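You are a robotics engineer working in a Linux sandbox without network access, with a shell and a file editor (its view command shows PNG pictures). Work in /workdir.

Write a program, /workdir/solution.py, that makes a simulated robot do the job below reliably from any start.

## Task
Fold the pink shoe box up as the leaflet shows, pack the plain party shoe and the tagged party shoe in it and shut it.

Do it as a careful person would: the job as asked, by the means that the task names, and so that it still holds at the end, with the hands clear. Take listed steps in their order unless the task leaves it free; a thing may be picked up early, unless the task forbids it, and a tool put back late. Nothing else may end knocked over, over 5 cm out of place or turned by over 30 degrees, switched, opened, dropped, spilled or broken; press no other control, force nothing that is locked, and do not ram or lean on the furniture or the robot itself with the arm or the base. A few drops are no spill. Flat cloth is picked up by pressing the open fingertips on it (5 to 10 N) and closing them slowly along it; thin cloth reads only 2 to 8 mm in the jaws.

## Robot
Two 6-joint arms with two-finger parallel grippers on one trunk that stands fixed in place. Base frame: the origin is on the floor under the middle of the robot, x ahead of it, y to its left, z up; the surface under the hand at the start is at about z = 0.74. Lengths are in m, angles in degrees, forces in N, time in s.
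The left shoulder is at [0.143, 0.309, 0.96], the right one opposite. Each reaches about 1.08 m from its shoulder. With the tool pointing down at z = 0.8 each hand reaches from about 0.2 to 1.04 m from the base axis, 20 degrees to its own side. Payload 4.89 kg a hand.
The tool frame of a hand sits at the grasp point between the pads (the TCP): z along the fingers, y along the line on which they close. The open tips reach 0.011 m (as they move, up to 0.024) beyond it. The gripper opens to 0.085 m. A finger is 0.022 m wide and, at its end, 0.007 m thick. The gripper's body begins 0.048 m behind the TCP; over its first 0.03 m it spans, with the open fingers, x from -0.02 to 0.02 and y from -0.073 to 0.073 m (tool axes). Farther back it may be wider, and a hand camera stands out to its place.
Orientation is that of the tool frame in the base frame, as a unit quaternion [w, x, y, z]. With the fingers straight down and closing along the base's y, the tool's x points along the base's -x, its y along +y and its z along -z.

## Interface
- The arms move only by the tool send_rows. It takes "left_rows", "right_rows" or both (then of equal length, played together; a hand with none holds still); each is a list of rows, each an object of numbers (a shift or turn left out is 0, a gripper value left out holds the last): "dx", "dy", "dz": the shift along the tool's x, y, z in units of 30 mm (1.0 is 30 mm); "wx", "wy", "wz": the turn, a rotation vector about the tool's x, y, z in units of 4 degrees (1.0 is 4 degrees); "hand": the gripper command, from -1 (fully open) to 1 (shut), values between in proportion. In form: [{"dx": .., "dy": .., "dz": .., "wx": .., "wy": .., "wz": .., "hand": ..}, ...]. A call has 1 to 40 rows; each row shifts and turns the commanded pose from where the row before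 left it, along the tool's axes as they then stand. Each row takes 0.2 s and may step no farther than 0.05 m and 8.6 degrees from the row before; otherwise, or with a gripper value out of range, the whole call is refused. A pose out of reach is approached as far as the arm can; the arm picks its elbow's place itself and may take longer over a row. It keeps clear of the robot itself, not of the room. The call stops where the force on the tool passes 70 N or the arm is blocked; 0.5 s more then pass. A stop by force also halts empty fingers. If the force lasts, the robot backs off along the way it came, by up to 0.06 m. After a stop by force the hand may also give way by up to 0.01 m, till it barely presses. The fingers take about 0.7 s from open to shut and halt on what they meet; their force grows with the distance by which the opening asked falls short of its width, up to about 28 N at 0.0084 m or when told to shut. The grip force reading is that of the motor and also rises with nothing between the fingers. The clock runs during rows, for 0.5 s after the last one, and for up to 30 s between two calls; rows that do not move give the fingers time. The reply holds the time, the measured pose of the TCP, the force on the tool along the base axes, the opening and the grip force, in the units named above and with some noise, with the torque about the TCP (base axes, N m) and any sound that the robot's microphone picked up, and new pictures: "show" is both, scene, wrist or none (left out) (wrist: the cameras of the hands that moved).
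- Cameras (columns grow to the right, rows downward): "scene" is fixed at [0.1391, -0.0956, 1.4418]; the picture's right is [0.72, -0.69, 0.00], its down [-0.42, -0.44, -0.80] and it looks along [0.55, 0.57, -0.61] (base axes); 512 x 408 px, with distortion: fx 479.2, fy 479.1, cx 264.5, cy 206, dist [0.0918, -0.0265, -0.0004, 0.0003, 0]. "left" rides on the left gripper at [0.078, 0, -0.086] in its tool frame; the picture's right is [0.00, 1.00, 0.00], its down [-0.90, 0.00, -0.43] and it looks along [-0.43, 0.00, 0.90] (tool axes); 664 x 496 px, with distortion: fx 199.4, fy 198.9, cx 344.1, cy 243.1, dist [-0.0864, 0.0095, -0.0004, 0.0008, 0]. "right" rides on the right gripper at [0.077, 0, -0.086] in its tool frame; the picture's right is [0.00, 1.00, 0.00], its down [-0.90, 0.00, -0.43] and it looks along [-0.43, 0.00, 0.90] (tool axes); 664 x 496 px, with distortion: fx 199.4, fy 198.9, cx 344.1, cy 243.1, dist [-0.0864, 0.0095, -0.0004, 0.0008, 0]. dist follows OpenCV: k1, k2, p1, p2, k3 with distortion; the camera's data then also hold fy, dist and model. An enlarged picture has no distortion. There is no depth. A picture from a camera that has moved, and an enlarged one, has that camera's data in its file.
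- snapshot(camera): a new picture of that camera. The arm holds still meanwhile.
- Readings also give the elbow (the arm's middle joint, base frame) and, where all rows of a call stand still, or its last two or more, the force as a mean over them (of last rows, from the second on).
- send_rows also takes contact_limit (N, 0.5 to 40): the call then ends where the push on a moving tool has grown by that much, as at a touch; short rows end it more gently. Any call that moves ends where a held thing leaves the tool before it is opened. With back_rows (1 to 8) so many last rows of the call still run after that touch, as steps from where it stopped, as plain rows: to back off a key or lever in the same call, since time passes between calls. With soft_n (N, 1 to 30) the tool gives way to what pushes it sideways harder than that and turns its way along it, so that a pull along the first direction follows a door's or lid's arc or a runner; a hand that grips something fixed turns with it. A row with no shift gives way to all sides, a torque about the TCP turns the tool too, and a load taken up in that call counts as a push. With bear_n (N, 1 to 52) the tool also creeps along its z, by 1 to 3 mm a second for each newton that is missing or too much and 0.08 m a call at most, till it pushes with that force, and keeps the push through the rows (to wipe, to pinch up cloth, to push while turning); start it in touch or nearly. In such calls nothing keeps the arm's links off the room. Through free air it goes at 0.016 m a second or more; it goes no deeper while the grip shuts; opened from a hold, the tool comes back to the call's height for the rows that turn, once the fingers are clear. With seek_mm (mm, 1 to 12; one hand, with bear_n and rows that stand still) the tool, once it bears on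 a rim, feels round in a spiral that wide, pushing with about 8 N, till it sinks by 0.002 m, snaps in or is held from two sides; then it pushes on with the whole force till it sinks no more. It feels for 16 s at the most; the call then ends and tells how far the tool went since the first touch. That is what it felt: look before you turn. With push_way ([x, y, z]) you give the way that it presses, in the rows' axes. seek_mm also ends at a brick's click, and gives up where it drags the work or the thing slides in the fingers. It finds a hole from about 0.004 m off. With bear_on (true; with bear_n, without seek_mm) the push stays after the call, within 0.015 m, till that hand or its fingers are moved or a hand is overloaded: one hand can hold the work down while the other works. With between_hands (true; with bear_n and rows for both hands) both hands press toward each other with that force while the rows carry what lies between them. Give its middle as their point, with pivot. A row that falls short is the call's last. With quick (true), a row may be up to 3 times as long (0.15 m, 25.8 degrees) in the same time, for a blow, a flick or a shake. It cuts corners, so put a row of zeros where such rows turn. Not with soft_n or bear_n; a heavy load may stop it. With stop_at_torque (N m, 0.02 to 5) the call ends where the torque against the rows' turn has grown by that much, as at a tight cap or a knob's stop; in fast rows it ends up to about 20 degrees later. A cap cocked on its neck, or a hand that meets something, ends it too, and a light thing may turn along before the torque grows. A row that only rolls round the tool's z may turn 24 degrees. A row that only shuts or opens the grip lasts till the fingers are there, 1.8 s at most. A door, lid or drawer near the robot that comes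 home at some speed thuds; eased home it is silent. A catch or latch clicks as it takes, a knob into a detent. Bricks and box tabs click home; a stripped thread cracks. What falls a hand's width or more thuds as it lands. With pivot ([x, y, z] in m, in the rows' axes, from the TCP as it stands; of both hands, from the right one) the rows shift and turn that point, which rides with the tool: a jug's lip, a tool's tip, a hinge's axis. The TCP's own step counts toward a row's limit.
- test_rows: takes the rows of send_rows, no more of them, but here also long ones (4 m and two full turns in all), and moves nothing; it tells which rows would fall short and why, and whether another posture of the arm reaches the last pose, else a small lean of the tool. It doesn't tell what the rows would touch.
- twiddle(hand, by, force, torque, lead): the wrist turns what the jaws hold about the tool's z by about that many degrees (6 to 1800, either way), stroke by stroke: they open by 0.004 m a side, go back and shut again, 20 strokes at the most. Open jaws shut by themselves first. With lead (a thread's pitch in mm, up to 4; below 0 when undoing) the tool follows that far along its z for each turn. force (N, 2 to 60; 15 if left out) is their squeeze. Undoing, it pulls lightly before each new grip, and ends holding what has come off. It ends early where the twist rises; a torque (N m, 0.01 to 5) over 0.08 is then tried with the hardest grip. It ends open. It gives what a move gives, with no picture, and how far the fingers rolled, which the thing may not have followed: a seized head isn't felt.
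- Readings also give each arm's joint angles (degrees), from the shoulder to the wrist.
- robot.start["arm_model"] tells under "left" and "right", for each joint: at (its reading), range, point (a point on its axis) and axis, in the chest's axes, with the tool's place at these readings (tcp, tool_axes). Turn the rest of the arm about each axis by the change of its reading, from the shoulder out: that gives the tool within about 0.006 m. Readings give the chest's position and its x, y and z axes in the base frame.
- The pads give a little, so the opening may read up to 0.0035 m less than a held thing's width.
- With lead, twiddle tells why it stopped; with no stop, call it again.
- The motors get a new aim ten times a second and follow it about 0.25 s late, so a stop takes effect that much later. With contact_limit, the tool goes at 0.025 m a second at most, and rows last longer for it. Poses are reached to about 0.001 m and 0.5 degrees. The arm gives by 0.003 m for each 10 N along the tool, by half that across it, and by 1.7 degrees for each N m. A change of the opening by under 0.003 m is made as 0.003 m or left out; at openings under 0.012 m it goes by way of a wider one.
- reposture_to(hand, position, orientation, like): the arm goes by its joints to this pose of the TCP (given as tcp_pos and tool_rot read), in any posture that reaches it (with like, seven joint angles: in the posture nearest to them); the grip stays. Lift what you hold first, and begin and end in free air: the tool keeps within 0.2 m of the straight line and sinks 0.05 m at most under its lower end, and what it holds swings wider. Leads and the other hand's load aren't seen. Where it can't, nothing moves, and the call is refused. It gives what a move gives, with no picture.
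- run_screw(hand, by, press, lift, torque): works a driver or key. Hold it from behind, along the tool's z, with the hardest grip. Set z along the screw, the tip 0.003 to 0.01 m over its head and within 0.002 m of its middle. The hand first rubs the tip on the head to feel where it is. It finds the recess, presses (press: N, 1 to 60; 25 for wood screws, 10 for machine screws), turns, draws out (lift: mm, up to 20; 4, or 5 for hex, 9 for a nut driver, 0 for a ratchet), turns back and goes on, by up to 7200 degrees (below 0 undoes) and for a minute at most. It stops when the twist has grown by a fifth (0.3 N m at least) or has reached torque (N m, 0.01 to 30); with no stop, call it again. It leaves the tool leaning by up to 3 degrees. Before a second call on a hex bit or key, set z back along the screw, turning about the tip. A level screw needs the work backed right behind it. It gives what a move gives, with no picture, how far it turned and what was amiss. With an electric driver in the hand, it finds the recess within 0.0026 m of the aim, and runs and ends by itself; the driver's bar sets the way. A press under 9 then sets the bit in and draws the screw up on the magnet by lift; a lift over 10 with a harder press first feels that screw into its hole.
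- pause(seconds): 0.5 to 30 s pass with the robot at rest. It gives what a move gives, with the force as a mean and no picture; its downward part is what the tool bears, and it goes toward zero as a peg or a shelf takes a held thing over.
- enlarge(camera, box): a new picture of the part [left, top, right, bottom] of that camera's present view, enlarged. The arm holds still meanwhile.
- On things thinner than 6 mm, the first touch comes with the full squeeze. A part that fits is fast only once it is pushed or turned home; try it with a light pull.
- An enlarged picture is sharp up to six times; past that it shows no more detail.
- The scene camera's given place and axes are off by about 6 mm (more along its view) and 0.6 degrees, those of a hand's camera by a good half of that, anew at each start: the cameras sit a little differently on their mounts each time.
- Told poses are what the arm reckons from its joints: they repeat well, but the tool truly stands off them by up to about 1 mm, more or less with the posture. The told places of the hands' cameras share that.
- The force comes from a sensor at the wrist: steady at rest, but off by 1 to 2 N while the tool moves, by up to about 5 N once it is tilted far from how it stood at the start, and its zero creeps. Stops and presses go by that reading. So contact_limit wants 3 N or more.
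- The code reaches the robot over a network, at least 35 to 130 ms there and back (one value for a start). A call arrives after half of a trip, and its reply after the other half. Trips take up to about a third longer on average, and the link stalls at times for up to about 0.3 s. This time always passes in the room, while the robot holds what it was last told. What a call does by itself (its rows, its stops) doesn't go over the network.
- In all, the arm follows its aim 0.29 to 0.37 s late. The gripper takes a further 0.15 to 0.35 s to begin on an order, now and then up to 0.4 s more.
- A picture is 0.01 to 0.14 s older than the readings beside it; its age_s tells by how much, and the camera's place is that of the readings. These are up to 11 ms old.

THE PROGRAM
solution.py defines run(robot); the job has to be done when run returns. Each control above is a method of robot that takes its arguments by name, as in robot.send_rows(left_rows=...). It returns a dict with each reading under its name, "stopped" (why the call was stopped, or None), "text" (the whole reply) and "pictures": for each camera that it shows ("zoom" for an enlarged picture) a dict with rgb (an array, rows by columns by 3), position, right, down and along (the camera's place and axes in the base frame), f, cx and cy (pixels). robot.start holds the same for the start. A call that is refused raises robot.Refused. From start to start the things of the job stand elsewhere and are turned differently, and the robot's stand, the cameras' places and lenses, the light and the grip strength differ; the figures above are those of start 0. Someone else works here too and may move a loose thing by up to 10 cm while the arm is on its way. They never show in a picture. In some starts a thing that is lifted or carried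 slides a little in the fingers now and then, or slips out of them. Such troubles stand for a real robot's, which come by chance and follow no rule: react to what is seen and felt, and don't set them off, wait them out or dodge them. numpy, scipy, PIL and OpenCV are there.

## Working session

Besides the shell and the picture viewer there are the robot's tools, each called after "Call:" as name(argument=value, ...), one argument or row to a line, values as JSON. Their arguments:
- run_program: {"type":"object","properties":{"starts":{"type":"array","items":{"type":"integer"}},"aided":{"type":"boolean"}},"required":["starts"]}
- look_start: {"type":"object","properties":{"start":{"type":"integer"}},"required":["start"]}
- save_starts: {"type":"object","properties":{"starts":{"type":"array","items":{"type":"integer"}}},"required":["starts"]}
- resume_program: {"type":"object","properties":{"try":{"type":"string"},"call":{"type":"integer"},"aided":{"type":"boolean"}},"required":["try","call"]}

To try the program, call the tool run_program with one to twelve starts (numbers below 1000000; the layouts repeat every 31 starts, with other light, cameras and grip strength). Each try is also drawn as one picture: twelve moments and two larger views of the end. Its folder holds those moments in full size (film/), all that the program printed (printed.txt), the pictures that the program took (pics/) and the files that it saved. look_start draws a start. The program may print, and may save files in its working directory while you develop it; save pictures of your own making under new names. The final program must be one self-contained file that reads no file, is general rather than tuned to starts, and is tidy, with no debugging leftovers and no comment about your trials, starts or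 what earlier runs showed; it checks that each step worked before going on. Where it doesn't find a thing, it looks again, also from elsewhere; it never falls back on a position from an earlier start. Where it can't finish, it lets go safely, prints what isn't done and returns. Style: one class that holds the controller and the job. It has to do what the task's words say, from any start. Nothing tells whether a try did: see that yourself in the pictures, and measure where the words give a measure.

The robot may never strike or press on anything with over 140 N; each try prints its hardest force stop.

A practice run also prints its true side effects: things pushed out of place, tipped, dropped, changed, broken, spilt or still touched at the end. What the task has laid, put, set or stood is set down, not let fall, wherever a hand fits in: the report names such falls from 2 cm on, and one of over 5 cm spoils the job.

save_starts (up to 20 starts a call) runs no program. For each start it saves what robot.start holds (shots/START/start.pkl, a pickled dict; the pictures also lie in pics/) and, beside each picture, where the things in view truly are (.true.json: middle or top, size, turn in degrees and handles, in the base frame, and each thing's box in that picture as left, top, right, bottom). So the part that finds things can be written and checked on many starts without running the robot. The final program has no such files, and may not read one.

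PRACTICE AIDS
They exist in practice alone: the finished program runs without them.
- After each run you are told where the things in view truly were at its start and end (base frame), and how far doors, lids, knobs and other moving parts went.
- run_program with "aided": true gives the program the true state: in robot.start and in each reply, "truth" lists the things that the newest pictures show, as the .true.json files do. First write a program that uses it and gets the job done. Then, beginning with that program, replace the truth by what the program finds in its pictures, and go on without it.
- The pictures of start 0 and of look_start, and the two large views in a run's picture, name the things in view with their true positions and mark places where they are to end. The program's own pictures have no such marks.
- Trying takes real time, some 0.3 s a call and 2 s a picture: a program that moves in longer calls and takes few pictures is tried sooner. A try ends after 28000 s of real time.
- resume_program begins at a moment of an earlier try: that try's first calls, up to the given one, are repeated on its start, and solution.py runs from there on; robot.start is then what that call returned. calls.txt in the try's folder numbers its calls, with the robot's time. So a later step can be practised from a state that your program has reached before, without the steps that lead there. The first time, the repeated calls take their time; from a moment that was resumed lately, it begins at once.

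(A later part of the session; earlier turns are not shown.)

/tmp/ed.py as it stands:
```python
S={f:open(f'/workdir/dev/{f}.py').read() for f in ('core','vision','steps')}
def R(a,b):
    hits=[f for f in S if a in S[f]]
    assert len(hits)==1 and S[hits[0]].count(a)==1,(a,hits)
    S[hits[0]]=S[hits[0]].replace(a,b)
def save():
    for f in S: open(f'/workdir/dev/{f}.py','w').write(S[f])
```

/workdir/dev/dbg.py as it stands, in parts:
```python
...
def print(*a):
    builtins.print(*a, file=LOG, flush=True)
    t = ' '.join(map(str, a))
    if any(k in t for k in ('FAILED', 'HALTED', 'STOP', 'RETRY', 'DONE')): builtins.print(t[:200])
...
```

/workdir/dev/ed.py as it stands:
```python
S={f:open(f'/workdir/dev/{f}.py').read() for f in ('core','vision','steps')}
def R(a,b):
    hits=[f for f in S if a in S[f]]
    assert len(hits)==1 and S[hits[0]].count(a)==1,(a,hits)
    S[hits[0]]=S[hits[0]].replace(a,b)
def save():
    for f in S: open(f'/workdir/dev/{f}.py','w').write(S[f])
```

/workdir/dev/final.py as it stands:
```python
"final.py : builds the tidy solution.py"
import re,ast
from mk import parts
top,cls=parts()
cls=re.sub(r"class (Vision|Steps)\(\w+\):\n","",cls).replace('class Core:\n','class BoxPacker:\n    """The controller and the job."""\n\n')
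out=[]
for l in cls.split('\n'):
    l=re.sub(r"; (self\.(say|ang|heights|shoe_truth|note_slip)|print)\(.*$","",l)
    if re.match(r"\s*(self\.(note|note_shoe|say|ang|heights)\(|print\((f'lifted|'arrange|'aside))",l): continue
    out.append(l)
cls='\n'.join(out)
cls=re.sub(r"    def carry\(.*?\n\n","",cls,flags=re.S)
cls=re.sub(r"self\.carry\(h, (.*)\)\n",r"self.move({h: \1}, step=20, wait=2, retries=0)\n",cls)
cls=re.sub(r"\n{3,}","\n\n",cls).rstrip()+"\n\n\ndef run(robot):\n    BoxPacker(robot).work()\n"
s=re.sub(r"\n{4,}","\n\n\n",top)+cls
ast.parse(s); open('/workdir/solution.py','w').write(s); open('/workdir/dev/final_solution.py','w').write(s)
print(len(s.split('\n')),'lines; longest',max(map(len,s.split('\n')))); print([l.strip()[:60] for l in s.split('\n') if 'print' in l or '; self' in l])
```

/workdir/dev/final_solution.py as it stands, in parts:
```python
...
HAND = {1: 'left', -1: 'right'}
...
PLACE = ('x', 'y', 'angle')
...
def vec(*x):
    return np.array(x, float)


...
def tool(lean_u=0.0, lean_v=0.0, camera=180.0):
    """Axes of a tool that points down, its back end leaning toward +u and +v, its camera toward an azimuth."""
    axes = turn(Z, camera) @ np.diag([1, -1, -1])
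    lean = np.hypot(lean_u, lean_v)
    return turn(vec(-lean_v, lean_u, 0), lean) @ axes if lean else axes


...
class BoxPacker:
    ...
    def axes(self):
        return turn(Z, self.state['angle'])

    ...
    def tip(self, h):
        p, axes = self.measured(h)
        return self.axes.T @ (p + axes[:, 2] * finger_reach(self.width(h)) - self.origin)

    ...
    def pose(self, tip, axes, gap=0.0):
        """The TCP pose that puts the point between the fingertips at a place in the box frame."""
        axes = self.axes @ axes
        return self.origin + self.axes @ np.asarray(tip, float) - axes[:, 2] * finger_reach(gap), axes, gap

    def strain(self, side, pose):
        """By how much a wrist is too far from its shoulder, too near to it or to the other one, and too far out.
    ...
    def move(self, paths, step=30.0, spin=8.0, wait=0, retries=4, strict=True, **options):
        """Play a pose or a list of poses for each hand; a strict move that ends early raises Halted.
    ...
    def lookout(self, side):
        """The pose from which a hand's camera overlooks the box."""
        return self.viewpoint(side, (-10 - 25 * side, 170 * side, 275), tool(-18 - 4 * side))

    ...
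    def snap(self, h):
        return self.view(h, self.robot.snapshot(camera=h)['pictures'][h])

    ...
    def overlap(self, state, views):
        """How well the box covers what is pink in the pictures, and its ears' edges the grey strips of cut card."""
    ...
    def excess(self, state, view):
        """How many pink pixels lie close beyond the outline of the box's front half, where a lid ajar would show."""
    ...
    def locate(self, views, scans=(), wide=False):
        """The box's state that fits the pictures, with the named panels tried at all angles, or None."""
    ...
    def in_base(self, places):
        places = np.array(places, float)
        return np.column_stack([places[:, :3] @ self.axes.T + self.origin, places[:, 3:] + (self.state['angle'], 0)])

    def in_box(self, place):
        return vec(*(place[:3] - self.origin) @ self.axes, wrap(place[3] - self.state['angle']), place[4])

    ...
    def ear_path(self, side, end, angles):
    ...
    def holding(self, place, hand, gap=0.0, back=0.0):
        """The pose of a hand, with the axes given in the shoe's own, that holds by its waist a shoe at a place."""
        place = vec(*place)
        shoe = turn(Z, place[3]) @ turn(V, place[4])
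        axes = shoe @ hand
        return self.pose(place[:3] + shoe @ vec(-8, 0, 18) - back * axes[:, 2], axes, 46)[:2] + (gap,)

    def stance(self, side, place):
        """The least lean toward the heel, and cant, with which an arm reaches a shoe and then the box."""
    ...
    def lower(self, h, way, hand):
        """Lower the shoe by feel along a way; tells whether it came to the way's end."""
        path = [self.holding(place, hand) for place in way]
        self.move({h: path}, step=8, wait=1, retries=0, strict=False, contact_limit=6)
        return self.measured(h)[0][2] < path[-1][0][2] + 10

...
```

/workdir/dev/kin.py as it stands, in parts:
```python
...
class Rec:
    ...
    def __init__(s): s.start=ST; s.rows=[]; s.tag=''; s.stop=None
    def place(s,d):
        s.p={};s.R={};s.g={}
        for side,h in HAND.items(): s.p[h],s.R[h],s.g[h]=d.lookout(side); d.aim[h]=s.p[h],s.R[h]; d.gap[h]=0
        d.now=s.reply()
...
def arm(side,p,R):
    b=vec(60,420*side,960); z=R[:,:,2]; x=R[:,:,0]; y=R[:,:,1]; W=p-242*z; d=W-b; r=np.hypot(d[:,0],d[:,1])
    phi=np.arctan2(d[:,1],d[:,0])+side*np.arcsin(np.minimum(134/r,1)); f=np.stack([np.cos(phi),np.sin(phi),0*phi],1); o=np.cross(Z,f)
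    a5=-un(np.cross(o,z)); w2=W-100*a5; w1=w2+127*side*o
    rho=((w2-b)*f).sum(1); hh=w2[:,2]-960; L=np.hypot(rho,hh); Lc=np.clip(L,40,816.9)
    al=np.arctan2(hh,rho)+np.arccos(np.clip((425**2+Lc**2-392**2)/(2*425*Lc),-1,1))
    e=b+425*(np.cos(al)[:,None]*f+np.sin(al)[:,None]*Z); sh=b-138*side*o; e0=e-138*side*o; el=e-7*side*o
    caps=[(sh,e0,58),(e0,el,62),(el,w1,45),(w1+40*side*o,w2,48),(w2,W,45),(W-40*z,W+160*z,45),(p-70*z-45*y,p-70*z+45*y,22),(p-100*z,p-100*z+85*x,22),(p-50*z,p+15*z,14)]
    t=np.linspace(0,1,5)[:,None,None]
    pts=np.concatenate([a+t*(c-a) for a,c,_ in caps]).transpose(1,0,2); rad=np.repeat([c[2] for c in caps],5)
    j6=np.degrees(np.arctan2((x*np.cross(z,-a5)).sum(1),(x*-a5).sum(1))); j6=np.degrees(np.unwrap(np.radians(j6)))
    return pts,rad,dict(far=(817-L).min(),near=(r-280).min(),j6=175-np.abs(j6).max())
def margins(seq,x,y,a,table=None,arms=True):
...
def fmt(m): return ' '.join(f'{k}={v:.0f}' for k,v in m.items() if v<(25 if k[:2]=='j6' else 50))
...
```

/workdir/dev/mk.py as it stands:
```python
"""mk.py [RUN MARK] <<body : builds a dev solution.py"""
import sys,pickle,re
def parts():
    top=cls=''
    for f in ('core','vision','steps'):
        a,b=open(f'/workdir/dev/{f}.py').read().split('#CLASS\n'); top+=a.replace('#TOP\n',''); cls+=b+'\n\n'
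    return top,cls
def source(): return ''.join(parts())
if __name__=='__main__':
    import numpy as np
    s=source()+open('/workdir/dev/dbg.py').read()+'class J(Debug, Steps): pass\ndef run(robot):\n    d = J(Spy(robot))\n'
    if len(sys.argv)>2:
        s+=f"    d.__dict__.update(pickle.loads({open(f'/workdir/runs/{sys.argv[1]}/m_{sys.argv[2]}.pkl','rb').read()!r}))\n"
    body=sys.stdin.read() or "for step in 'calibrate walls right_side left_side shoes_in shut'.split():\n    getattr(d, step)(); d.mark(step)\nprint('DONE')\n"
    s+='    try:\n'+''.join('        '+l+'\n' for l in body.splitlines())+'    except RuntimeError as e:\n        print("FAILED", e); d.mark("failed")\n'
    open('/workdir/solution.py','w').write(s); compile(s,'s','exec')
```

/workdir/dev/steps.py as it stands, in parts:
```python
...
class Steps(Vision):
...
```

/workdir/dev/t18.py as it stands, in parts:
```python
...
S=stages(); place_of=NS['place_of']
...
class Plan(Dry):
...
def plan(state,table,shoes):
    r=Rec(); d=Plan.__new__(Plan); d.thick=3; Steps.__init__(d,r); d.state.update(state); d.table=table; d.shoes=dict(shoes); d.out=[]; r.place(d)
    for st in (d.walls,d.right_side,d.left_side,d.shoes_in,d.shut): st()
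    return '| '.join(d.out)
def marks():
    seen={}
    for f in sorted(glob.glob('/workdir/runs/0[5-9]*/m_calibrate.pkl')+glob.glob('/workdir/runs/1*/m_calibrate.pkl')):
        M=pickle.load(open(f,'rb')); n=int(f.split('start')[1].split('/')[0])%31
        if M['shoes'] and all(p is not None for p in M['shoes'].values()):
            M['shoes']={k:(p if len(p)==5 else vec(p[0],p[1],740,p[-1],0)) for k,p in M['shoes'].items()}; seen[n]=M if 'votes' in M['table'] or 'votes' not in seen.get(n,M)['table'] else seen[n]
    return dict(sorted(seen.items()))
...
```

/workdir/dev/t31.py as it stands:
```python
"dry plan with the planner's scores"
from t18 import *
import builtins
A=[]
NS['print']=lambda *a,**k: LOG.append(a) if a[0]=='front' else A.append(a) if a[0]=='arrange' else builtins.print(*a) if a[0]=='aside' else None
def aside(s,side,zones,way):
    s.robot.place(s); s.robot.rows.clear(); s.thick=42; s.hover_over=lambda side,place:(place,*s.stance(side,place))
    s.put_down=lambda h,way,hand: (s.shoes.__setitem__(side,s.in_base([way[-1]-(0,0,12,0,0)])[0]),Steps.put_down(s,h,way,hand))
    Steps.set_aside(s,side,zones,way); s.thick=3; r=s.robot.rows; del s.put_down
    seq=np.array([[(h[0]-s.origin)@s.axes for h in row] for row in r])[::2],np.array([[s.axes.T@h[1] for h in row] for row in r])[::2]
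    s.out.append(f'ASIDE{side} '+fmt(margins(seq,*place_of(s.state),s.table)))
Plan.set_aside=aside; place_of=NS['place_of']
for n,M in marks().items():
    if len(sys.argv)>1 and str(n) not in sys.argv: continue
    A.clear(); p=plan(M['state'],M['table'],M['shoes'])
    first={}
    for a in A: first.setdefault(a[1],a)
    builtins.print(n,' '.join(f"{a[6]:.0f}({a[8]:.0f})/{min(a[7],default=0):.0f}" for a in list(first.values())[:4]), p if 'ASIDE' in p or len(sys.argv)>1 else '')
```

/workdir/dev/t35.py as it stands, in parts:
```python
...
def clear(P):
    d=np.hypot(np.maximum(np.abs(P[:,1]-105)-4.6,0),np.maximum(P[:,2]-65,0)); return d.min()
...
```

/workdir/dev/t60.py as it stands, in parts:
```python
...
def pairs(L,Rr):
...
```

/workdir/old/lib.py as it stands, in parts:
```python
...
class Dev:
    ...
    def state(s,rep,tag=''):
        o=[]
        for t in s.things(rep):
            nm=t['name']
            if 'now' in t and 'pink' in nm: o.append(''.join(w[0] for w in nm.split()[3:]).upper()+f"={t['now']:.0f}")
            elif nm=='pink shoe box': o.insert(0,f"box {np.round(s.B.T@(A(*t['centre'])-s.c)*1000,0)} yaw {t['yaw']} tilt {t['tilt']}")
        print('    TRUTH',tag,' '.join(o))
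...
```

```bash
cd /workdir/dev; python3 - <<'EOF'
import re
s=open('kin.py').read()
if 'selfc' not in s:
    s=s.replace("    return pts,rad,dict(far=", "    tt=np.linspace(0,1,25)[:,None,None]; fo=el+tt*(w1-el); bo=p-70*z+(90*tt[::3]-45)*y; selfc=np.linalg.norm(fo[:,None]-bo[None],axis=-1).min()-67-17.4\n    return pts,rad,dict(self=selfc*4,far=")
    open('kin.py','w').write(s)
EOF
cat > t65.py <<'EOF'
from t18 import *
M=marks(); T=M[30]['table']
def mk(g,T):
    r=Rec(); d=Plan.__new__(Plan); d.thick=42; Steps.__init__(d,r); d.state.update(zip(PLACE,g)); d.table=T; r.place(d); return r,d
r,d=mk((543.6,320.5,-15),T); pl=d.in_box(vec(535.2,89.2,740,20,0)); print('stance',d.stance(-1,pl))
from t60 import pairs
lean=d.stance(-1,pl)[0]
for p in ((-29,-35,90,90,18),(-29,-35,56,90,18),(-29,-5,54,90,18),(-29,17,52,90,18),(-29,12,35,90,0),(-29,2,10,90,0)):
    P=d.holding(p,tool(-lean)); print(p,d.strain(-1,P).round(),pairs(d.lookout(1),P)[:110],{k:round(x) for k,x in arm(-1,P[0][None],P[1][None])[2].items()})
r,d=mk((473,269,-5),M[24]['table']); print(fmt(margins(S['left'],473,269,-5,d.table)))
path=d.ear_path(1,-1,range(-50,161,30)); p,axes,_=path[0]; out=d.axes@V; up=75*Z
for P in [(p+1.6*up+65*out,axes,0),(p+.7*up+55*out,axes,0),(p+25*out,axes,0)]+path:
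    print(((P[0]+24*P[1][:,2]-d.origin)@d.axes).round(),d.strain(1,P).round(),pairs(P,d.pose(vec(-4,-40,2.6),tool(0,-15,270)))[:70],{k:round(x) for k,x in arm(1,P[0][None],P[1][None])[2].items()})
EOF
python3 t65.py; timeout 100 python3 t31.py 0 20 24 28 30
```

```text
stance (20, 0)
(-29, -35, 90, 90, 18) [0. 0. 0. 0.] Lfingersbody/RW-tool=109 Lfingersbody/Rw2-W=109 LW-tool/RW-tool=131 | self fore-tool 72 fore-body 161 fore-cam {'self': 576, 'far': 81, 'near': 552, 'j6': 148}
(-29, -35, 56, 90, 18) [0. 0. 0. 0.] Lfingersbody/RW-tool=110 Lfingersbody/Rw2-W=111 LW-tool/RW-tool=132 | self fore-tool 72 fore-body 161 fore-cam {'self': 576, 'far': 87, 'near': 552, 'j6': 148}
(-29, -5, 54, 90, 18) [0. 0. 0. 0.] Lfingersbody/RW-tool=81 Lfingersbody/Rw2-W=82 LW-tool/RW-tool=103 | self fore-tool 72 fore-body 161 fore-cam 1 {'self': 574, 'far': 59, 'near': 580, 'j6': 149}
(-29, 17, 52, 90, 18) [0. 0. 0. 0.] Lfingersbody/RW-tool=60 Lfingersbody/Rw2-W=62 LW-tool/RW-tool=82 | self fore-tool 72 fore-body 161 fore-cam 10 {'self': 573, 'far': 38, 'near': 601, 'j6': 150}
(-29, 12, 35, 90, 0) [0. 0. 0. 0.] Lfingersbody/RW-tool=156 Lfingersbody/Rw2-W=157 Lfingers/RW-tool=176 | self fore-tool 70 fore-body 175 fore-ca {'self': 631, 'far': 128, 'near': 514, 'j6': 149}
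(-29, 2, 10, 90, 0) [0. 0. 0. 0.] Lfingersbody/RW-tool=174 Lfingersbody/Rw2-W=174 Lfingers/RW-tool=194 | self fore-tool 70 fore-body 175 fore-ca {'self': 632, 'far': 139, 'near': 504, 'j6': 148}
nearL=-35 arms=47
[-118.  195.  144.] [ 0. 18.  0.  0.] Le0-el/Re0-el=213 Lsh-e0/Re0-el=217 Le0-el/Rsh-e0=217 | self fore-tool {'self': 711, 'far': 571, 'near': 12, 'j6': 116}
[-118.  185.   76.] [ 0. 23.  0.  0.] Lfingersbody/RW-tool=212 Lfingersbody/Rfingersbody=217 Lsh-e0/Rw1-w2=2 {'self': 713, 'far': 622, 'near': 7, 'j6': 117}
[-118.  155.   24.] [ 0. 36.  0.  0.] Lfingersbody/Rfingersbody=177 Lfingersbody/RW-tool=178 LW-tool/RW-tool {'self': 718, 'far': 664, 'near': -6, 'j6': 122}
[-118.  130.   24.] [ 0. 45.  0.  0.] Lfingersbody/Rfingersbody=155 Lfingersbody/RW-tool=157 LW-tool/RW-tool {'self': 720, 'far': 674, 'near': -15, 'j6': 126}
[-100.  151.   24.] [ 0. 20.  0.  0.] Lfingersbody/RW-tool=165 Lfingersbody/Rfingersbody=167 LW-tool/RW-tool {'self': 720, 'far': 649, 'near': 10, 'j6': 126}
[-72. 159.  24.] [0. 0. 0. 0.] Lfingersbody/RW-tool=159 Lfingersbody/Rfingersbody=167 LW-tool/RW-tool {'self': 720, 'far': 619, 'near': 38, 'j6': 129}
[-47. 151.  24.] [0. 0. 0. 0.] Lfingersbody/RW-tool=143 Lfingersbody/Rfingersbody=155 LW-tool/RW-tool {'self': 717, 'far': 597, 'near': 60, 'j6': 134}
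[-29. 130.  24.] [0. 0. 0. 0.] Lfingersbody/RW-tool=118 Lfingersbody/Rfingersbody=133 LW-tool/RW-tool {'self': 710, 'far': 586, 'near': 71, 'j6': 139}
[-22. 105.  24.] [0. 0. 0. 0.] Lfingersbody/RW-tool=90 Lfingersbody/Rfingersbody=110 LW-tool/RW-tool= {'self': 672, 'far': 541, 'near': 111, 'j6': 146}
[-26.  85.  24.] [0. 0. 0. 0.] Lfingersbody/RW-tool=68 Lfingersbody/Rfingersbody=90 LW-tool/RW-tool=9 {'self': 644, 'far': 504, 'near': 143, 'j6': 150}
[-41.  66.  24.] [0. 0. 0. 0.] Lfingersbody/RW-tool=53 Lfingersbody/Rfingersbody=72 LW-tool/RW-tool=7 {'self': 643, 'far': 520, 'near': 127, 'j6': 152}
0 -69(0)/30 -53(0)/32 -40(0)/35 -54(0)/32 fr(549,476,2;172) | ba(504,455,-23;127) bench=2| ri(600,443,-18;223) links=13| le(564,320,2;187) | lshoe15/0 rm102 mv90/-4 | rshoe40/0 rm32 mv0/0 | sh(627,251,-25;250) links=11
aside [579.9 189.1 740.    5.6   0. ] [748.7 121.6 740.    0.8   0. ] 0.0
20 -79(0)/36 -144(0)/-7 -35(0)/85 -47(0)/35 fr(372,427,23;148)R arms=9 links=-36| ba(408,436,-15;184) nearL=6| ASIDE-1 leafR=42 links=38| ri(546,274,-25;320) bench=5| le(546,274,-3;320) | lshoe15/0 rm163 mv87/-7 | rshoe30/0 rm33 mv0/0 | sh(600,208,-29;373) links=1
24 -78(0)/36 -80(0)/30 -45(0)/33 -52(0)/35 fr(374,472,11;148) nearL=-66 links=3| ba(410,436,-14;184) nearL=2 links=8| ri(401,265,3;175) nearL=-82 bench=9| le(473,268,-6;247) nearL=-33| lshoe15/0 rm97 mv165/-4 | rshoe40/0 rm26 mv45/4 links=-7| sh(599,202,-30;373) links=2
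28 -74(0)/35 -64(0)/29 -33(0)/36 -45(0)/36 fr(397,391,-3;176) nearL=-58| ba(406,367,-25;185) nearL=3 bench=6| ri(544,361,-17;323) | le(544,253,-3;321) | lshoe15/0 rm137 mv93/-10 | rshoe25/0 rm36 mv0/0 | sh(595,151,-33;370) 
aside [534.1  88.7 740.   20.    0. ] [685.8  68.3 740.    1.3   0. ] 0.0
30 -76(0)/33 -96(0)/11 -29(0)/40 -43(0)/35 fr(355,372,19;136)R links=-17| ba(403,372,-26;184) nearL=4 bench=5| ASIDE-1 links=39| ri(535,231,-33;313) bench=9| le(544,219,-7;321) | lshoe15/0 rm109 mv99/-6 | rshoe20/0 rm35 mv0/0 | sh(592,156,-33;368) links=14
```

```bash
cd /workdir/dev; cat > /tmp/e.py <<'EOF'
from ed import *
R('''                         [(1, (15, 265, 50), -16, 34), (1, (127, 179, 76), 4, 27), (-1, (-4, -40, 36), 0, -15)],
                         left=455)
''','''                         [(1, (15, 265, 50), -16, 34), (1, (127, 179, 76), 4, 27), (1, (-118, 130, 24), -12, 15),
                          (-1, (-4, -40, 36), 0, -15)], left=455)
''')
R('''        A shoe that sits too far forward in the fingers so pushes the box along under itself.
        """
        h, heading = HAND[side], -90 * side
        self.state = self.locate([self.snap(HAND[-side])]) or self.state
        dip = [(u, side * v, z, heading, 18) for v, z in ((35, 90), (35, 56), (-17, 52))]
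        self.move({h: self.holding(dip[0], hand)}, retries=0)
        if self.lower(h, dip[1:], hand):
            reached = self.in_base(dip)[-1]
            self.state = self.locate([self.snap(HAND[-side])]) or self.state
            v = self.in_box(reached)[1]
            self.lower(h, [(u, v + side * dv, z, heading, 0) for dv, z in ((5, 35), (15, 2.6 + height))], hand)
''','''        A shoe that sits too far forward in the fingers so pushes the box along under itself. One that does not come
        down is dipped again and brought farther.
        """
        h, heading, v, way = HAND[side], -90 * side, 0, ((35, 90), (35, 56), (-17, 52))
        self.state = self.locate([self.snap(HAND[-side])]) or self.state
        for _ in range(3):
            dip = [(u, v + side * dv, z, heading, 18) for dv, z in way]
            self.move({h: self.holding(dip[0], hand)}, retries=0)
            if not self.lower(h, dip[1:], hand):
                return
            reached = self.in_base(dip)[-1]
            self.state = self.locate([self.snap(HAND[-side])]) or self.state
            v, way = self.in_box(reached)[1], ((15, 58), (-16, 52))
            self.lower(h, [(u, v + side * dv, z, heading, 0) for dv, z in ((5, 35), (15, 2.6 + height))], hand)
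            if self.tip(h)[2] < 42:
                return
''')
R("            if self.tip(h)[2] > 72:","            if self.tip(h)[2] > 60:")
R('''        print('excess', [self.excess(shut, view) for view in views], wide - self.overlap(shut, views))
''','')
save()
EOF
PYTHONPATH=.:$PYTHONPATH python3 /tmp/e.py
cat > t66.py <<'EOF'
"near layouts with noise"
import sys; L=sys.argv[1:]; sys.argv=sys.argv[:1]+['99']
from t31 import *
import copy
rng=np.random.default_rng(1)
MM=marks()
for n in map(int,L):
    for i in range(3):
        M=copy.deepcopy(MM[n])
        if i:
            for k in ('left','right','front'): M['table'][k]+=rng.normal()*5
            for s in M['shoes']: M['shoes'][s]=M['shoes'][s]+rng.normal(size=5)*(3,3,0,2,0)
        A.clear(); p=plan(M['state'],M['table'],M['shoes']); first={}
        for a in A: first.setdefault(a[1],a)
        builtins.print(n,' '.join(f"{a[6]:.0f}/{min(a[7],default=0):.0f}" for a in list(first.values())[:4]),p[p.index('ba('):],flush=True)
EOF
export OMP_NUM_THREADS=1 OPENBLAS_NUM_THREADS=1; (timeout 100 python3 t66.py 24 0 > /tmp/a.txt &  timeout 100 python3 t66.py 20 28 30 > /tmp/b.txt; wait); cat /tmp/a.txt /tmp/b.txt | grep -v ^aside
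```

```text
24 -78/36 -80/30 -44/35 -52/35 ba(410,436,-14;184) nearL=2 links=8| ri(401,265,3;175) nearL=-82 bench=9| le(545,349,4;319) | lshoe15/0 rm97 mv66/-14 | rshoe45/0 rm24 mv36/3 links=-6| sh(599,202,-30;373) links=2
24 -77/37 -82/31 -44/35 -52/35 ba(410,436,-14;182) nearL=1 links=8| ri(398,271,5;170) nearL=-90 bench=9| le(548,349,3;320) | lshoe15/0 rm98 mv66/-13 | rshoe45/0 rm25 mv36/3 links=-8| sh(599,205,-29;371) links=1
24 -77/37 -79/31 -45/33 -54/31 ba(410,442,-13;181) nearL=2 links=8| ri(404,265,3;175) nearL=-78 bench=9| le(548,355,5;319) | lshoe15/0 rm89 mv63/-12 | rshoe45/0 rm25 mv67/6 links=-10| sh(599,199,-30;370) links=3
0 -69/30 -53/32 -40/35 -54/32 ba(504,455,-23;127) bench=2| ri(600,443,-18;223) links=13| le(564,320,2;187) | lshoe15/0 rm102 mv90/-4 | rshoe40/0 rm32 mv0/0 | sh(627,251,-25;250) links=11
0 -68/30 -54/33 -40/34 -54/31 ba(498,446,-21;120) bench=1| ri(600,449,-18;222) links=9| le(570,323,1;192) | lshoe15/0 rm111 mv87/-4 | rshoe40/0 rm31 mv0/0 | sh(627,248,-25;249) links=12
0 -69/31 -54/31 -40/34 -55/31 ba(495,452,-21;121) bench=9| ri(594,443,-17;220) links=15| le(567,323,-1;193) | lshoe15/0 rm99 mv87/-1 | rshoe40/0 rm31 mv0/0 | sh(627,245,-25;254) links=14
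20 -79/36 -144/-7 -35/85 -47/35 ba(408,436,-15;184) nearL=6| ASIDE-1 leafR=42 links=38| ri(546,274,-25;320) bench=5| le(546,274,-3;320) | lshoe15/0 rm163 mv87/-7 | rshoe30/0 rm33 mv0/0 | sh(600,208,-29;373) links=1
20 -78/36 -145/-7 -36/83 -48/34 ba(408,436,-15;182) nearL=6| ASIDE-1 leafR=43 links=37| ri(549,277,-25;321) bench=5| le(549,277,-3;321) | lshoe15/0 rm165 mv87/-7 | rshoe30/0 rm33 mv0/0 | sh(600,211,-29;371) links=-0
20 -78/37 -139/-7 -35/60 -47/35 ba(411,436,-15;184) nearL=8| ASIDE-1 links=37| ri(549,271,-28;320) bench=8| le(549,271,-3;320) | lshoe15/0 rm167 mv87/-6 | rshoe30/0 rm35 mv0/0 | sh(603,205,-29;373) links=4
28 -74/35 -64/29 -33/36 -45/36 ba(406,367,-25;185) nearL=3 bench=6| ri(544,361,-17;323) | le(544,253,-3;321) | lshoe15/0 rm137 mv93/-10 | rshoe25/0 rm36 mv0/0 | sh(595,151,-33;370) 
28 -73/36 -90/20 -29/37 -42/35 ba(406,370,-24;184) nearL=3| ASIDE-1 links=37| ri(544,313,-17;321) | le(544,214,-6;319) | lshoe15/0 rm176 mv99/-8 | rshoe20/0 rm35 mv0/0 | sh(595,151,-33;369) 
28 -76/34 -86/29 -34/34 -46/36 ba(403,370,-25;185) nearL=2| ri(385,208,-10;165) nearL=-58 bench=10| le(529,250,-5;309) | lshoe15/0 rm131 mv99/-8 | rshoe25/0 rm36 mv0/0 | sh(592,145,-34;370) 
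30 -76/33 -96/11 -29/40 -43/35 ba(403,372,-26;184) nearL=4 bench=5| ASIDE-1 links=39| ri(535,231,-33;313) bench=9| le(544,219,-7;321) | lshoe15/0 rm109 mv99/-6 | rshoe20/0 rm35 mv0/0 | sh(592,156,-33;368) links=14
30 -74/32 -94/12 -29/42 -42/37 ba(406,372,-26;183) nearL=7 bench=7| ASIDE-1 links=39| ri(541,231,-35;314) bench=10| le(547,219,-7;320) | lshoe15/0 rm108 mv99/-6 | rshoe20/0 rm37 mv0/0 | sh(598,153,-32;369) 
30 -74/30 -92/12 -29/39 -42/36 ba(406,369,-26;183) nearL=6 bench=1| ASIDE-1 links=38| ri(538,228,-35;312) bench=9| le(547,222,-7;321) | lshoe15/0 rm105 mv99/-6 | rshoe20/0 rm36 mv0/0 | sh(598,156,-32;370) 
```

```bash
cd /workdir/dev; for f in core vision steps; do cp $f.py ${f}_v23.py; done; python3 final.py; cp ../solution.py solution_v23.py; grep -n "print(" ../solution.py; grep -n "def put_in" -A22 ../solution.py; python3 -m pyflakes ../solution.py 2>&1 | head
```

```text
1423 lines; longest 120
["print('The box is folded, packed and shut.')", 'print(f\'Stopped: {error}. Not done: {", ".join(name for _, n']
1414:            print('The box is folded, packed and shut.')
1416:            print(f'Stopped: {error}. Not done: {", ".join(name for _, name in stages)}.')
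1154:    def put_in(self, side, u, height, hand):
1155-        """Dip the shoe's toe into the box and bring it up to the far wall, then lower the heel.
1156-
1157-        A shoe that sits too far forward in the fingers so pushes the box along under itself. One that does not come
1158-        down is dipped again and brought farther.
1159-        """
1160-        h, heading, v, way = HAND[side], -90 * side, 0, ((35, 90), (35, 56), (-17, 52))
1161-        self.state = self.locate([self.snap(HAND[-side])]) or self.state
1162-        for _ in range(3):
1163-            dip = [(u, v + side * dv, z, heading, 18) for dv, z in way]
1164-            self.move({h: self.holding(dip[0], hand)}, retries=0)
1165-            if not self.lower(h, dip[1:], hand):
1166-                return
1167-            reached = self.in_base(dip)[-1]
1168-            self.state = self.locate([self.snap(HAND[-side])]) or self.state
1169-            v, way = self.in_box(reached)[1], ((15, 58), (-16, 52))
1170-            self.lower(h, [(u, v + side * dv, z, heading, 0) for dv, z in ((5, 35), (15, 2.6 + height))], hand)
1171-            if self.tip(h)[2] < 42:
1172-                return
1173-
1174-    def fetch(self, side, place, lean, cant):
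1175-        """Grip a shoe by its waist and lift it; tells whether it is so far off that only its heel is held."""
1176-        h, gap, hand = HAND[side], 56 if place[2] > 1 else 80, tool(-lean, -cant)
python3.13: No module named pyflakes
```

Call:
run_program(
  starts=[489,495,444,445,446,447,448,449,450,452,520,524],
)

```text
start 489: the program ran to its end; ended at 837 s after 392 calls; force stops 2, the hardest at 70 N; side effects: none; picture: runs/130_start489/film.png
truly, at the start (base frame, m): pink shoe box middle [0.374, 0.472, 0.741], turned -79.0 degrees; plain party shoe middle [0.635, 0.69, 0.76], turned -22.0 degrees; pink shoe box inside top [0.378, 0.473, 0.743], turned -79.0 degrees; tagged party shoe middle [0.616, 0.164, 0.76], turned -41.0 degrees; leather sole middle [0.625, -0.105, 0.782], turned -180.0 degrees; steel shank middle [0.665, -0.026, 0.779], turned -180.0 degrees; pink shoe box back wall middle [0.472, 0.492, 0.741], turned to -0.0 degrees (shut 90.0, open 0.0); sole rest middle [0.625, -0.08, 0.77], turned -180.0 degrees; unsoled court shoe middle [0.625, -0.229, 0.83], turned -180.0 degrees; pink shoe box right back ear middle [0.498, 0.359, 0.741], turned to 0.0 degrees (shut 90.0, open 0.0); pink shoe box lid middle [0.569, 0.512, 0.741], turned to -0.0 degrees (shut 90.0, open 0.0); pink shoe box right outer wall middle [0.401, 0.335, 0.741], turned to 0.0 degrees (shut 90.0, open 0.0); pink shoe box left back ear middle [0.444, 0.625, 0.741], turned to 0.0 degrees (shut 90.0, open 0.0); pink shoe box front wall middle [0.275, 0.453, 0.741], turned to 0.0 degrees (shut 90.0, open 0.0); pink shoe box left outer wall middle [0.346, 0.61, 0.741], turned to 0.0 degrees (shut 90.0, open 0.0); pink shoe box right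 wall top middle [0.408, 0.301, 0.741], turned to 0.0 degrees (shut 90.0, open 0.0)
truly, at the end (base frame, m): pink shoe box right wall top middle [0.562, 0.097, 0.805], turned to 89.4 degrees (shut 90.0, open 0.0); pink shoe box left wall top middle [0.67, 0.278, 0.805], turned to 87.9 degrees (shut 90.0, open 0.0); pink shoe box right lid wing middle [0.565, 0.104, 0.779], turned to 88.0 degrees (shut 90.0, open 0.0); leaflet middle [0.835, 0.367, 0.873], turned -92.0 degrees; pink shoe box right outer wall middle [0.56, 0.094, 0.773], turned to 89.6 degrees (shut 90.0, open 0.0); pink shoe box left lid wing middle [0.665, 0.272, 0.779], turned to 87.9 degrees (shut 90.0, open 0.0); pink shoe box right inner wall middle [0.563, 0.1, 0.774], turned to 90.9 degrees (shut 90.0, open 0.0); pink shoe box left outer wall middle [0.672, 0.28, 0.773], turned to 89.6 degrees (shut 90.0, open 0.0); pink shoe box left inner wall middle [0.668, 0.275, 0.774], turned to 92.5 degrees (shut 90.0, open 0.0); pink shoe box lid middle [0.616, 0.187, 0.803], turned to 90.1 degrees (shut 90.0, open 0.0); leather sole middle [0.625, -0.105, 0.782], turned -180.0 degrees; steel shank middle [0.665, -0.026, 0.779], turned -180.0 degrees; pink shoe box tuck flap middle [0.559, 0.222, 0.773], turned to 89.5 degrees (shut 90.0, open 0.0); pink shoe box front wall middle [0.556, 0.223, 0.773], turned to 89.1 degrees (shut 90.0, open 0.0); pink shoe box back wall middle [0.674, 0.152, 0.773], turned to 91.2 degrees (shut 90.0, open 0.0); sole rest middle [0.625, -0.08, 0.77], turned -180.0 degrees
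truly, parts that move: pink shoe box back wall turns from 90 (shut) to 0 (open) degrees: -0 at the start, -0.2 to 156.8 on the way, 91.2 at the end; pink shoe box right back ear turns from 90 (shut) to 0 (open) degrees: 0 at the start, -60.8 to 155.2 on the way, 89.6 at the end; pink shoe box lid turns from 90 (shut) to 0 (open) degrees: -0 at the start, -2.5 to 90.1 on the way, 90.1 at the end; pink shoe box right outer wall turns from 90 (shut) to 0 (open) degrees: 0 at the start, -0.1 to 90.6 on the way, 89.6 at the end; pink shoe box left back ear turns from 90 (shut) to 0 (open) degrees: 0 at the start, -60.8 to 158.4 on the way, 89.6 at the end; pink shoe box front wall turns from 90 (shut) to 0 (open) degrees: 0 at the start, 0 to 146 on the way, 89.1 at the end; pink shoe box left outer wall turns from 90 (shut) to 0 (open) degrees: 0 at the start, 0 to 90.6 on the way, 89.6 at the end; pink shoe box right wall top turns from 90 (shut) to 0 (open) degrees: 0 at the start, -0.1 to 94.2 on the way, 89.4 at the end
The box is folded, packed and shut.

start 495: the program ran to its end; ended at 866 s after 407 calls; force stops 0; side effects: none; picture: runs/130_start495/film.png
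truly, at the start (base frame, m): pink shoe box middle [0.356, 0.372, 0.741], turned -72.0 degrees; plain party shoe middle [0.579, 0.602, 0.76], turned -15.0 degrees; pink shoe box inside top [0.359, 0.373, 0.743], turned -72.0 degrees; tagged party shoe middle [0.536, 0.091, 0.76], turned 16.0 degrees; pink shoe box left back ear middle [0.407, 0.532, 0.741], turned to 0.0 degrees (shut 90.0, open 0.0); pink shoe box left lid wing middle [0.508, 0.55, 0.741], turned to 0.0 degrees (shut 90.0, open 0.0); pink shoe box left outer wall middle [0.311, 0.504, 0.741], turned to 0.0 degrees (shut 90.0, open 0.0); pink shoe box left wall top middle [0.3, 0.537, 0.741], turned to 0.0 degrees (shut 90.0, open 0.0); pink shoe box left inner wall middle [0.289, 0.57, 0.741], turned to 0.0 degrees (shut 90.0, open 0.0); pink shoe box back wall middle [0.451, 0.403, 0.741], turned to -0.0 degrees (shut 90.0, open 0.0); pink shoe box lid middle [0.545, 0.435, 0.741], turned to 0.0 degrees (shut 90.0, open 0.0); steel shank middle [0.665, -0.076, 0.779], turned -180.0 degrees; pink shoe box left front ear middle [0.218, 0.469, 0.741], turned to -0.0 degrees (shut 90.0, open 0.0); leather sole middle [0.625, -0.155, 0.782], turned -180.0 degrees; pink shoe box tuck flap middle [0.635, 0.465, 0.741], turned to -0.0 degrees (shut 90.0, open 0.0); sole rest middle [0.625, -0.13, 0.77], turned -180.0 degrees
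truly, at the end (base frame, m): pink shoe box right wall top middle [0.564, 0.048, 0.805], turned to 86.7 degrees (shut 90.0, open 0.0); pink shoe box left wall top middle [0.68, 0.223, 0.805], turned to 88.2 degrees (shut 90.0, open 0.0); pink shoe box right lid wing middle [0.567, 0.055, 0.78], turned to 88.8 degrees (shut 90.0, open 0.0); pink shoe box left lid wing middle [0.675, 0.218, 0.78], turned to 87.9 degrees (shut 90.0, open 0.0); pink shoe box right outer wall middle [0.562, 0.045, 0.773], turned to 89.6 degrees (shut 90.0, open 0.0); pink shoe box right inner wall middle [0.566, 0.051, 0.774], turned to 92.8 degrees (shut 90.0, open 0.0); pink shoe box left outer wall middle [0.682, 0.226, 0.773], turned to 89.6 degrees (shut 90.0, open 0.0); pink shoe box left inner wall middle [0.679, 0.221, 0.774], turned to 92.2 degrees (shut 90.0, open 0.0); leaflet middle [0.834, 0.399, 0.873], turned -87.0 degrees; pink shoe box lid middle [0.622, 0.135, 0.804], turned to 89.5 degrees (shut 90.0, open 0.0); leather sole middle [0.625, -0.155, 0.782], turned -180.0 degrees; steel shank middle [0.665, -0.076, 0.779], turned -180.0 degrees; pink shoe box tuck flap middle [0.567, 0.172, 0.775], turned to 90.2 degrees (shut 90.0, open 0.0); pink shoe box front wall middle [0.564, 0.174, 0.773], turned to 89.2 degrees (shut 90.0, open 0.0); pink shoe box back wall middle [0.679, 0.098, 0.773], turned to 91.2 degrees (shut 90.0, open 0.0); sole rest middle [0.625, -0.13, 0.77], turned -180.0 degrees
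truly, parts that move: pink shoe box left back ear turns from 90 (shut) to 0 (open) degrees: 0 at the start, -63.7 to 158.2 on the way, 89.6 at the end; pink shoe box left lid wing turns from 90 (shut) to 0 (open) degrees: 0 at the start, -0.9 to 93.9 on the way, 87.9 at the end; pink shoe box left outer wall turns from 90 (shut) to 0 (open) degrees: 0 at the start, 0 to 90.6 on the way, 89.6 at the end; pink shoe box left wall top turns from 90 (shut) to 0 (open) degrees: 0 at the start, -0.7 to 93.2 on the way, 88.2 at the end; pink shoe box left inner wall turns from 90 (shut) to 0 (open) degrees: 0 at the start, 0 to 133.1 on the way, 92.2 at the end; pink shoe box back wall turns from 90 (shut) to 0 (open) degrees: -0 at the start, -0.3 to 157.6 on the way, 91.2 at the end; pink shoe box lid turns from 90 (shut) to 0 (open) degrees: 0 at the start, -5 to 89.5 on the way, 89.5 at the end; pink shoe box left front ear turns from 90 (shut) to 0 (open) degrees: -0 at the start, -48.4 to 158.5 on the way, 89.6 at the end
The box is folded, packed and shut.

start 444: the program ran to its end; ended at 746 s after 328 calls; force stops 0; side effects: none; picture: runs/130_start444/film.png
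truly, at the start (base frame, m): pink shoe box middle [0.659, -0.012, 0.741], turned -126.0 degrees; plain party shoe middle [0.974, 0.12, 0.76], turned -64.0 degrees; pink shoe box inside top [0.663, -0.014, 0.743], turned -126.0 degrees; tagged party shoe middle [0.6, -0.288, 0.76], turned -12.0 degrees; pink shoe box left front ear middle [0.657, 0.157, 0.741], turned to -0.0 degrees (shut 90.0, open 0.0); pink shoe box left inner wall middle [0.781, 0.159, 0.741], turned to 0.0 degrees (shut 90.0, open 0.0); pink shoe box left wall top middle [0.761, 0.131, 0.741], turned to 0.0 degrees (shut 90.0, open 0.0); pink shoe box left outer wall middle [0.741, 0.102, 0.741], turned to 0.0 degrees (shut 90.0, open 0.0); pink shoe box front wall middle [0.578, 0.047, 0.741], turned to 0.0 degrees (shut 90.0, open 0.0); steel shank middle [0.557, -0.524, 0.779], turned 135.0 degrees; pink shoe box right inner wall middle [0.538, -0.182, 0.741], turned to 0.0 degrees (shut 90.0, open 0.0); leather sole middle [0.473, -0.552, 0.782], turned 135.0 degrees; pink shoe box right back ear middle [0.661, -0.18, 0.741], turned to 0.0 degrees (shut 90.0, open 0.0); pink shoe box right wall top middle [0.558, -0.154, 0.741], turned to 0.0 degrees (shut 90.0, open 0.0); pink shoe box left back ear middle [0.819, 0.041, 0.741], turned to 0.0 degrees (shut 90.0, open 0.0); sole rest middle [0.491, -0.534, 0.77], turned 135.0 degrees
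truly, at the end (base frame, m): pink shoe box right wall top middle [0.609, -0.121, 0.805], turned to 84.5 degrees (shut 90.0, open 0.0); pink shoe box left wall top middle [0.685, 0.075, 0.805], turned to 85.9 degrees (shut 90.0, open 0.0); pink shoe box right lid wing middle [0.611, -0.113, 0.778], turned to 88.8 degrees (shut 90.0, open 0.0); pink shoe box left lid wing middle [0.682, 0.069, 0.779], turned to 87.9 degrees (shut 90.0, open 0.0); pink shoe box right outer wall middle [0.607, -0.124, 0.773], turned to 89.6 degrees (shut 90.0, open 0.0); pink shoe box right inner wall middle [0.61, -0.117, 0.774], turned to 95.0 degrees (shut 90.0, open 0.0); pink shoe box left outer wall middle [0.687, 0.078, 0.773], turned to 89.6 degrees (shut 90.0, open 0.0); pink shoe box left inner wall middle [0.684, 0.072, 0.774], turned to 94.5 degrees (shut 90.0, open 0.0); pink shoe box lid middle [0.647, -0.023, 0.802], turned to 90.7 degrees (shut 90.0, open 0.0); pink shoe box front wall middle [0.582, 0.003, 0.773], turned to 89.2 degrees (shut 90.0, open 0.0); pink shoe box tuck flap middle [0.585, 0.002, 0.772], turned to 88.9 degrees (shut 90.0, open 0.0); pink shoe box back wall middle [0.711, -0.048, 0.773], turned to 91.2 degrees (shut 90.0, open 0.0); steel shank middle [0.557, -0.524, 0.779], turned 135.0 degrees
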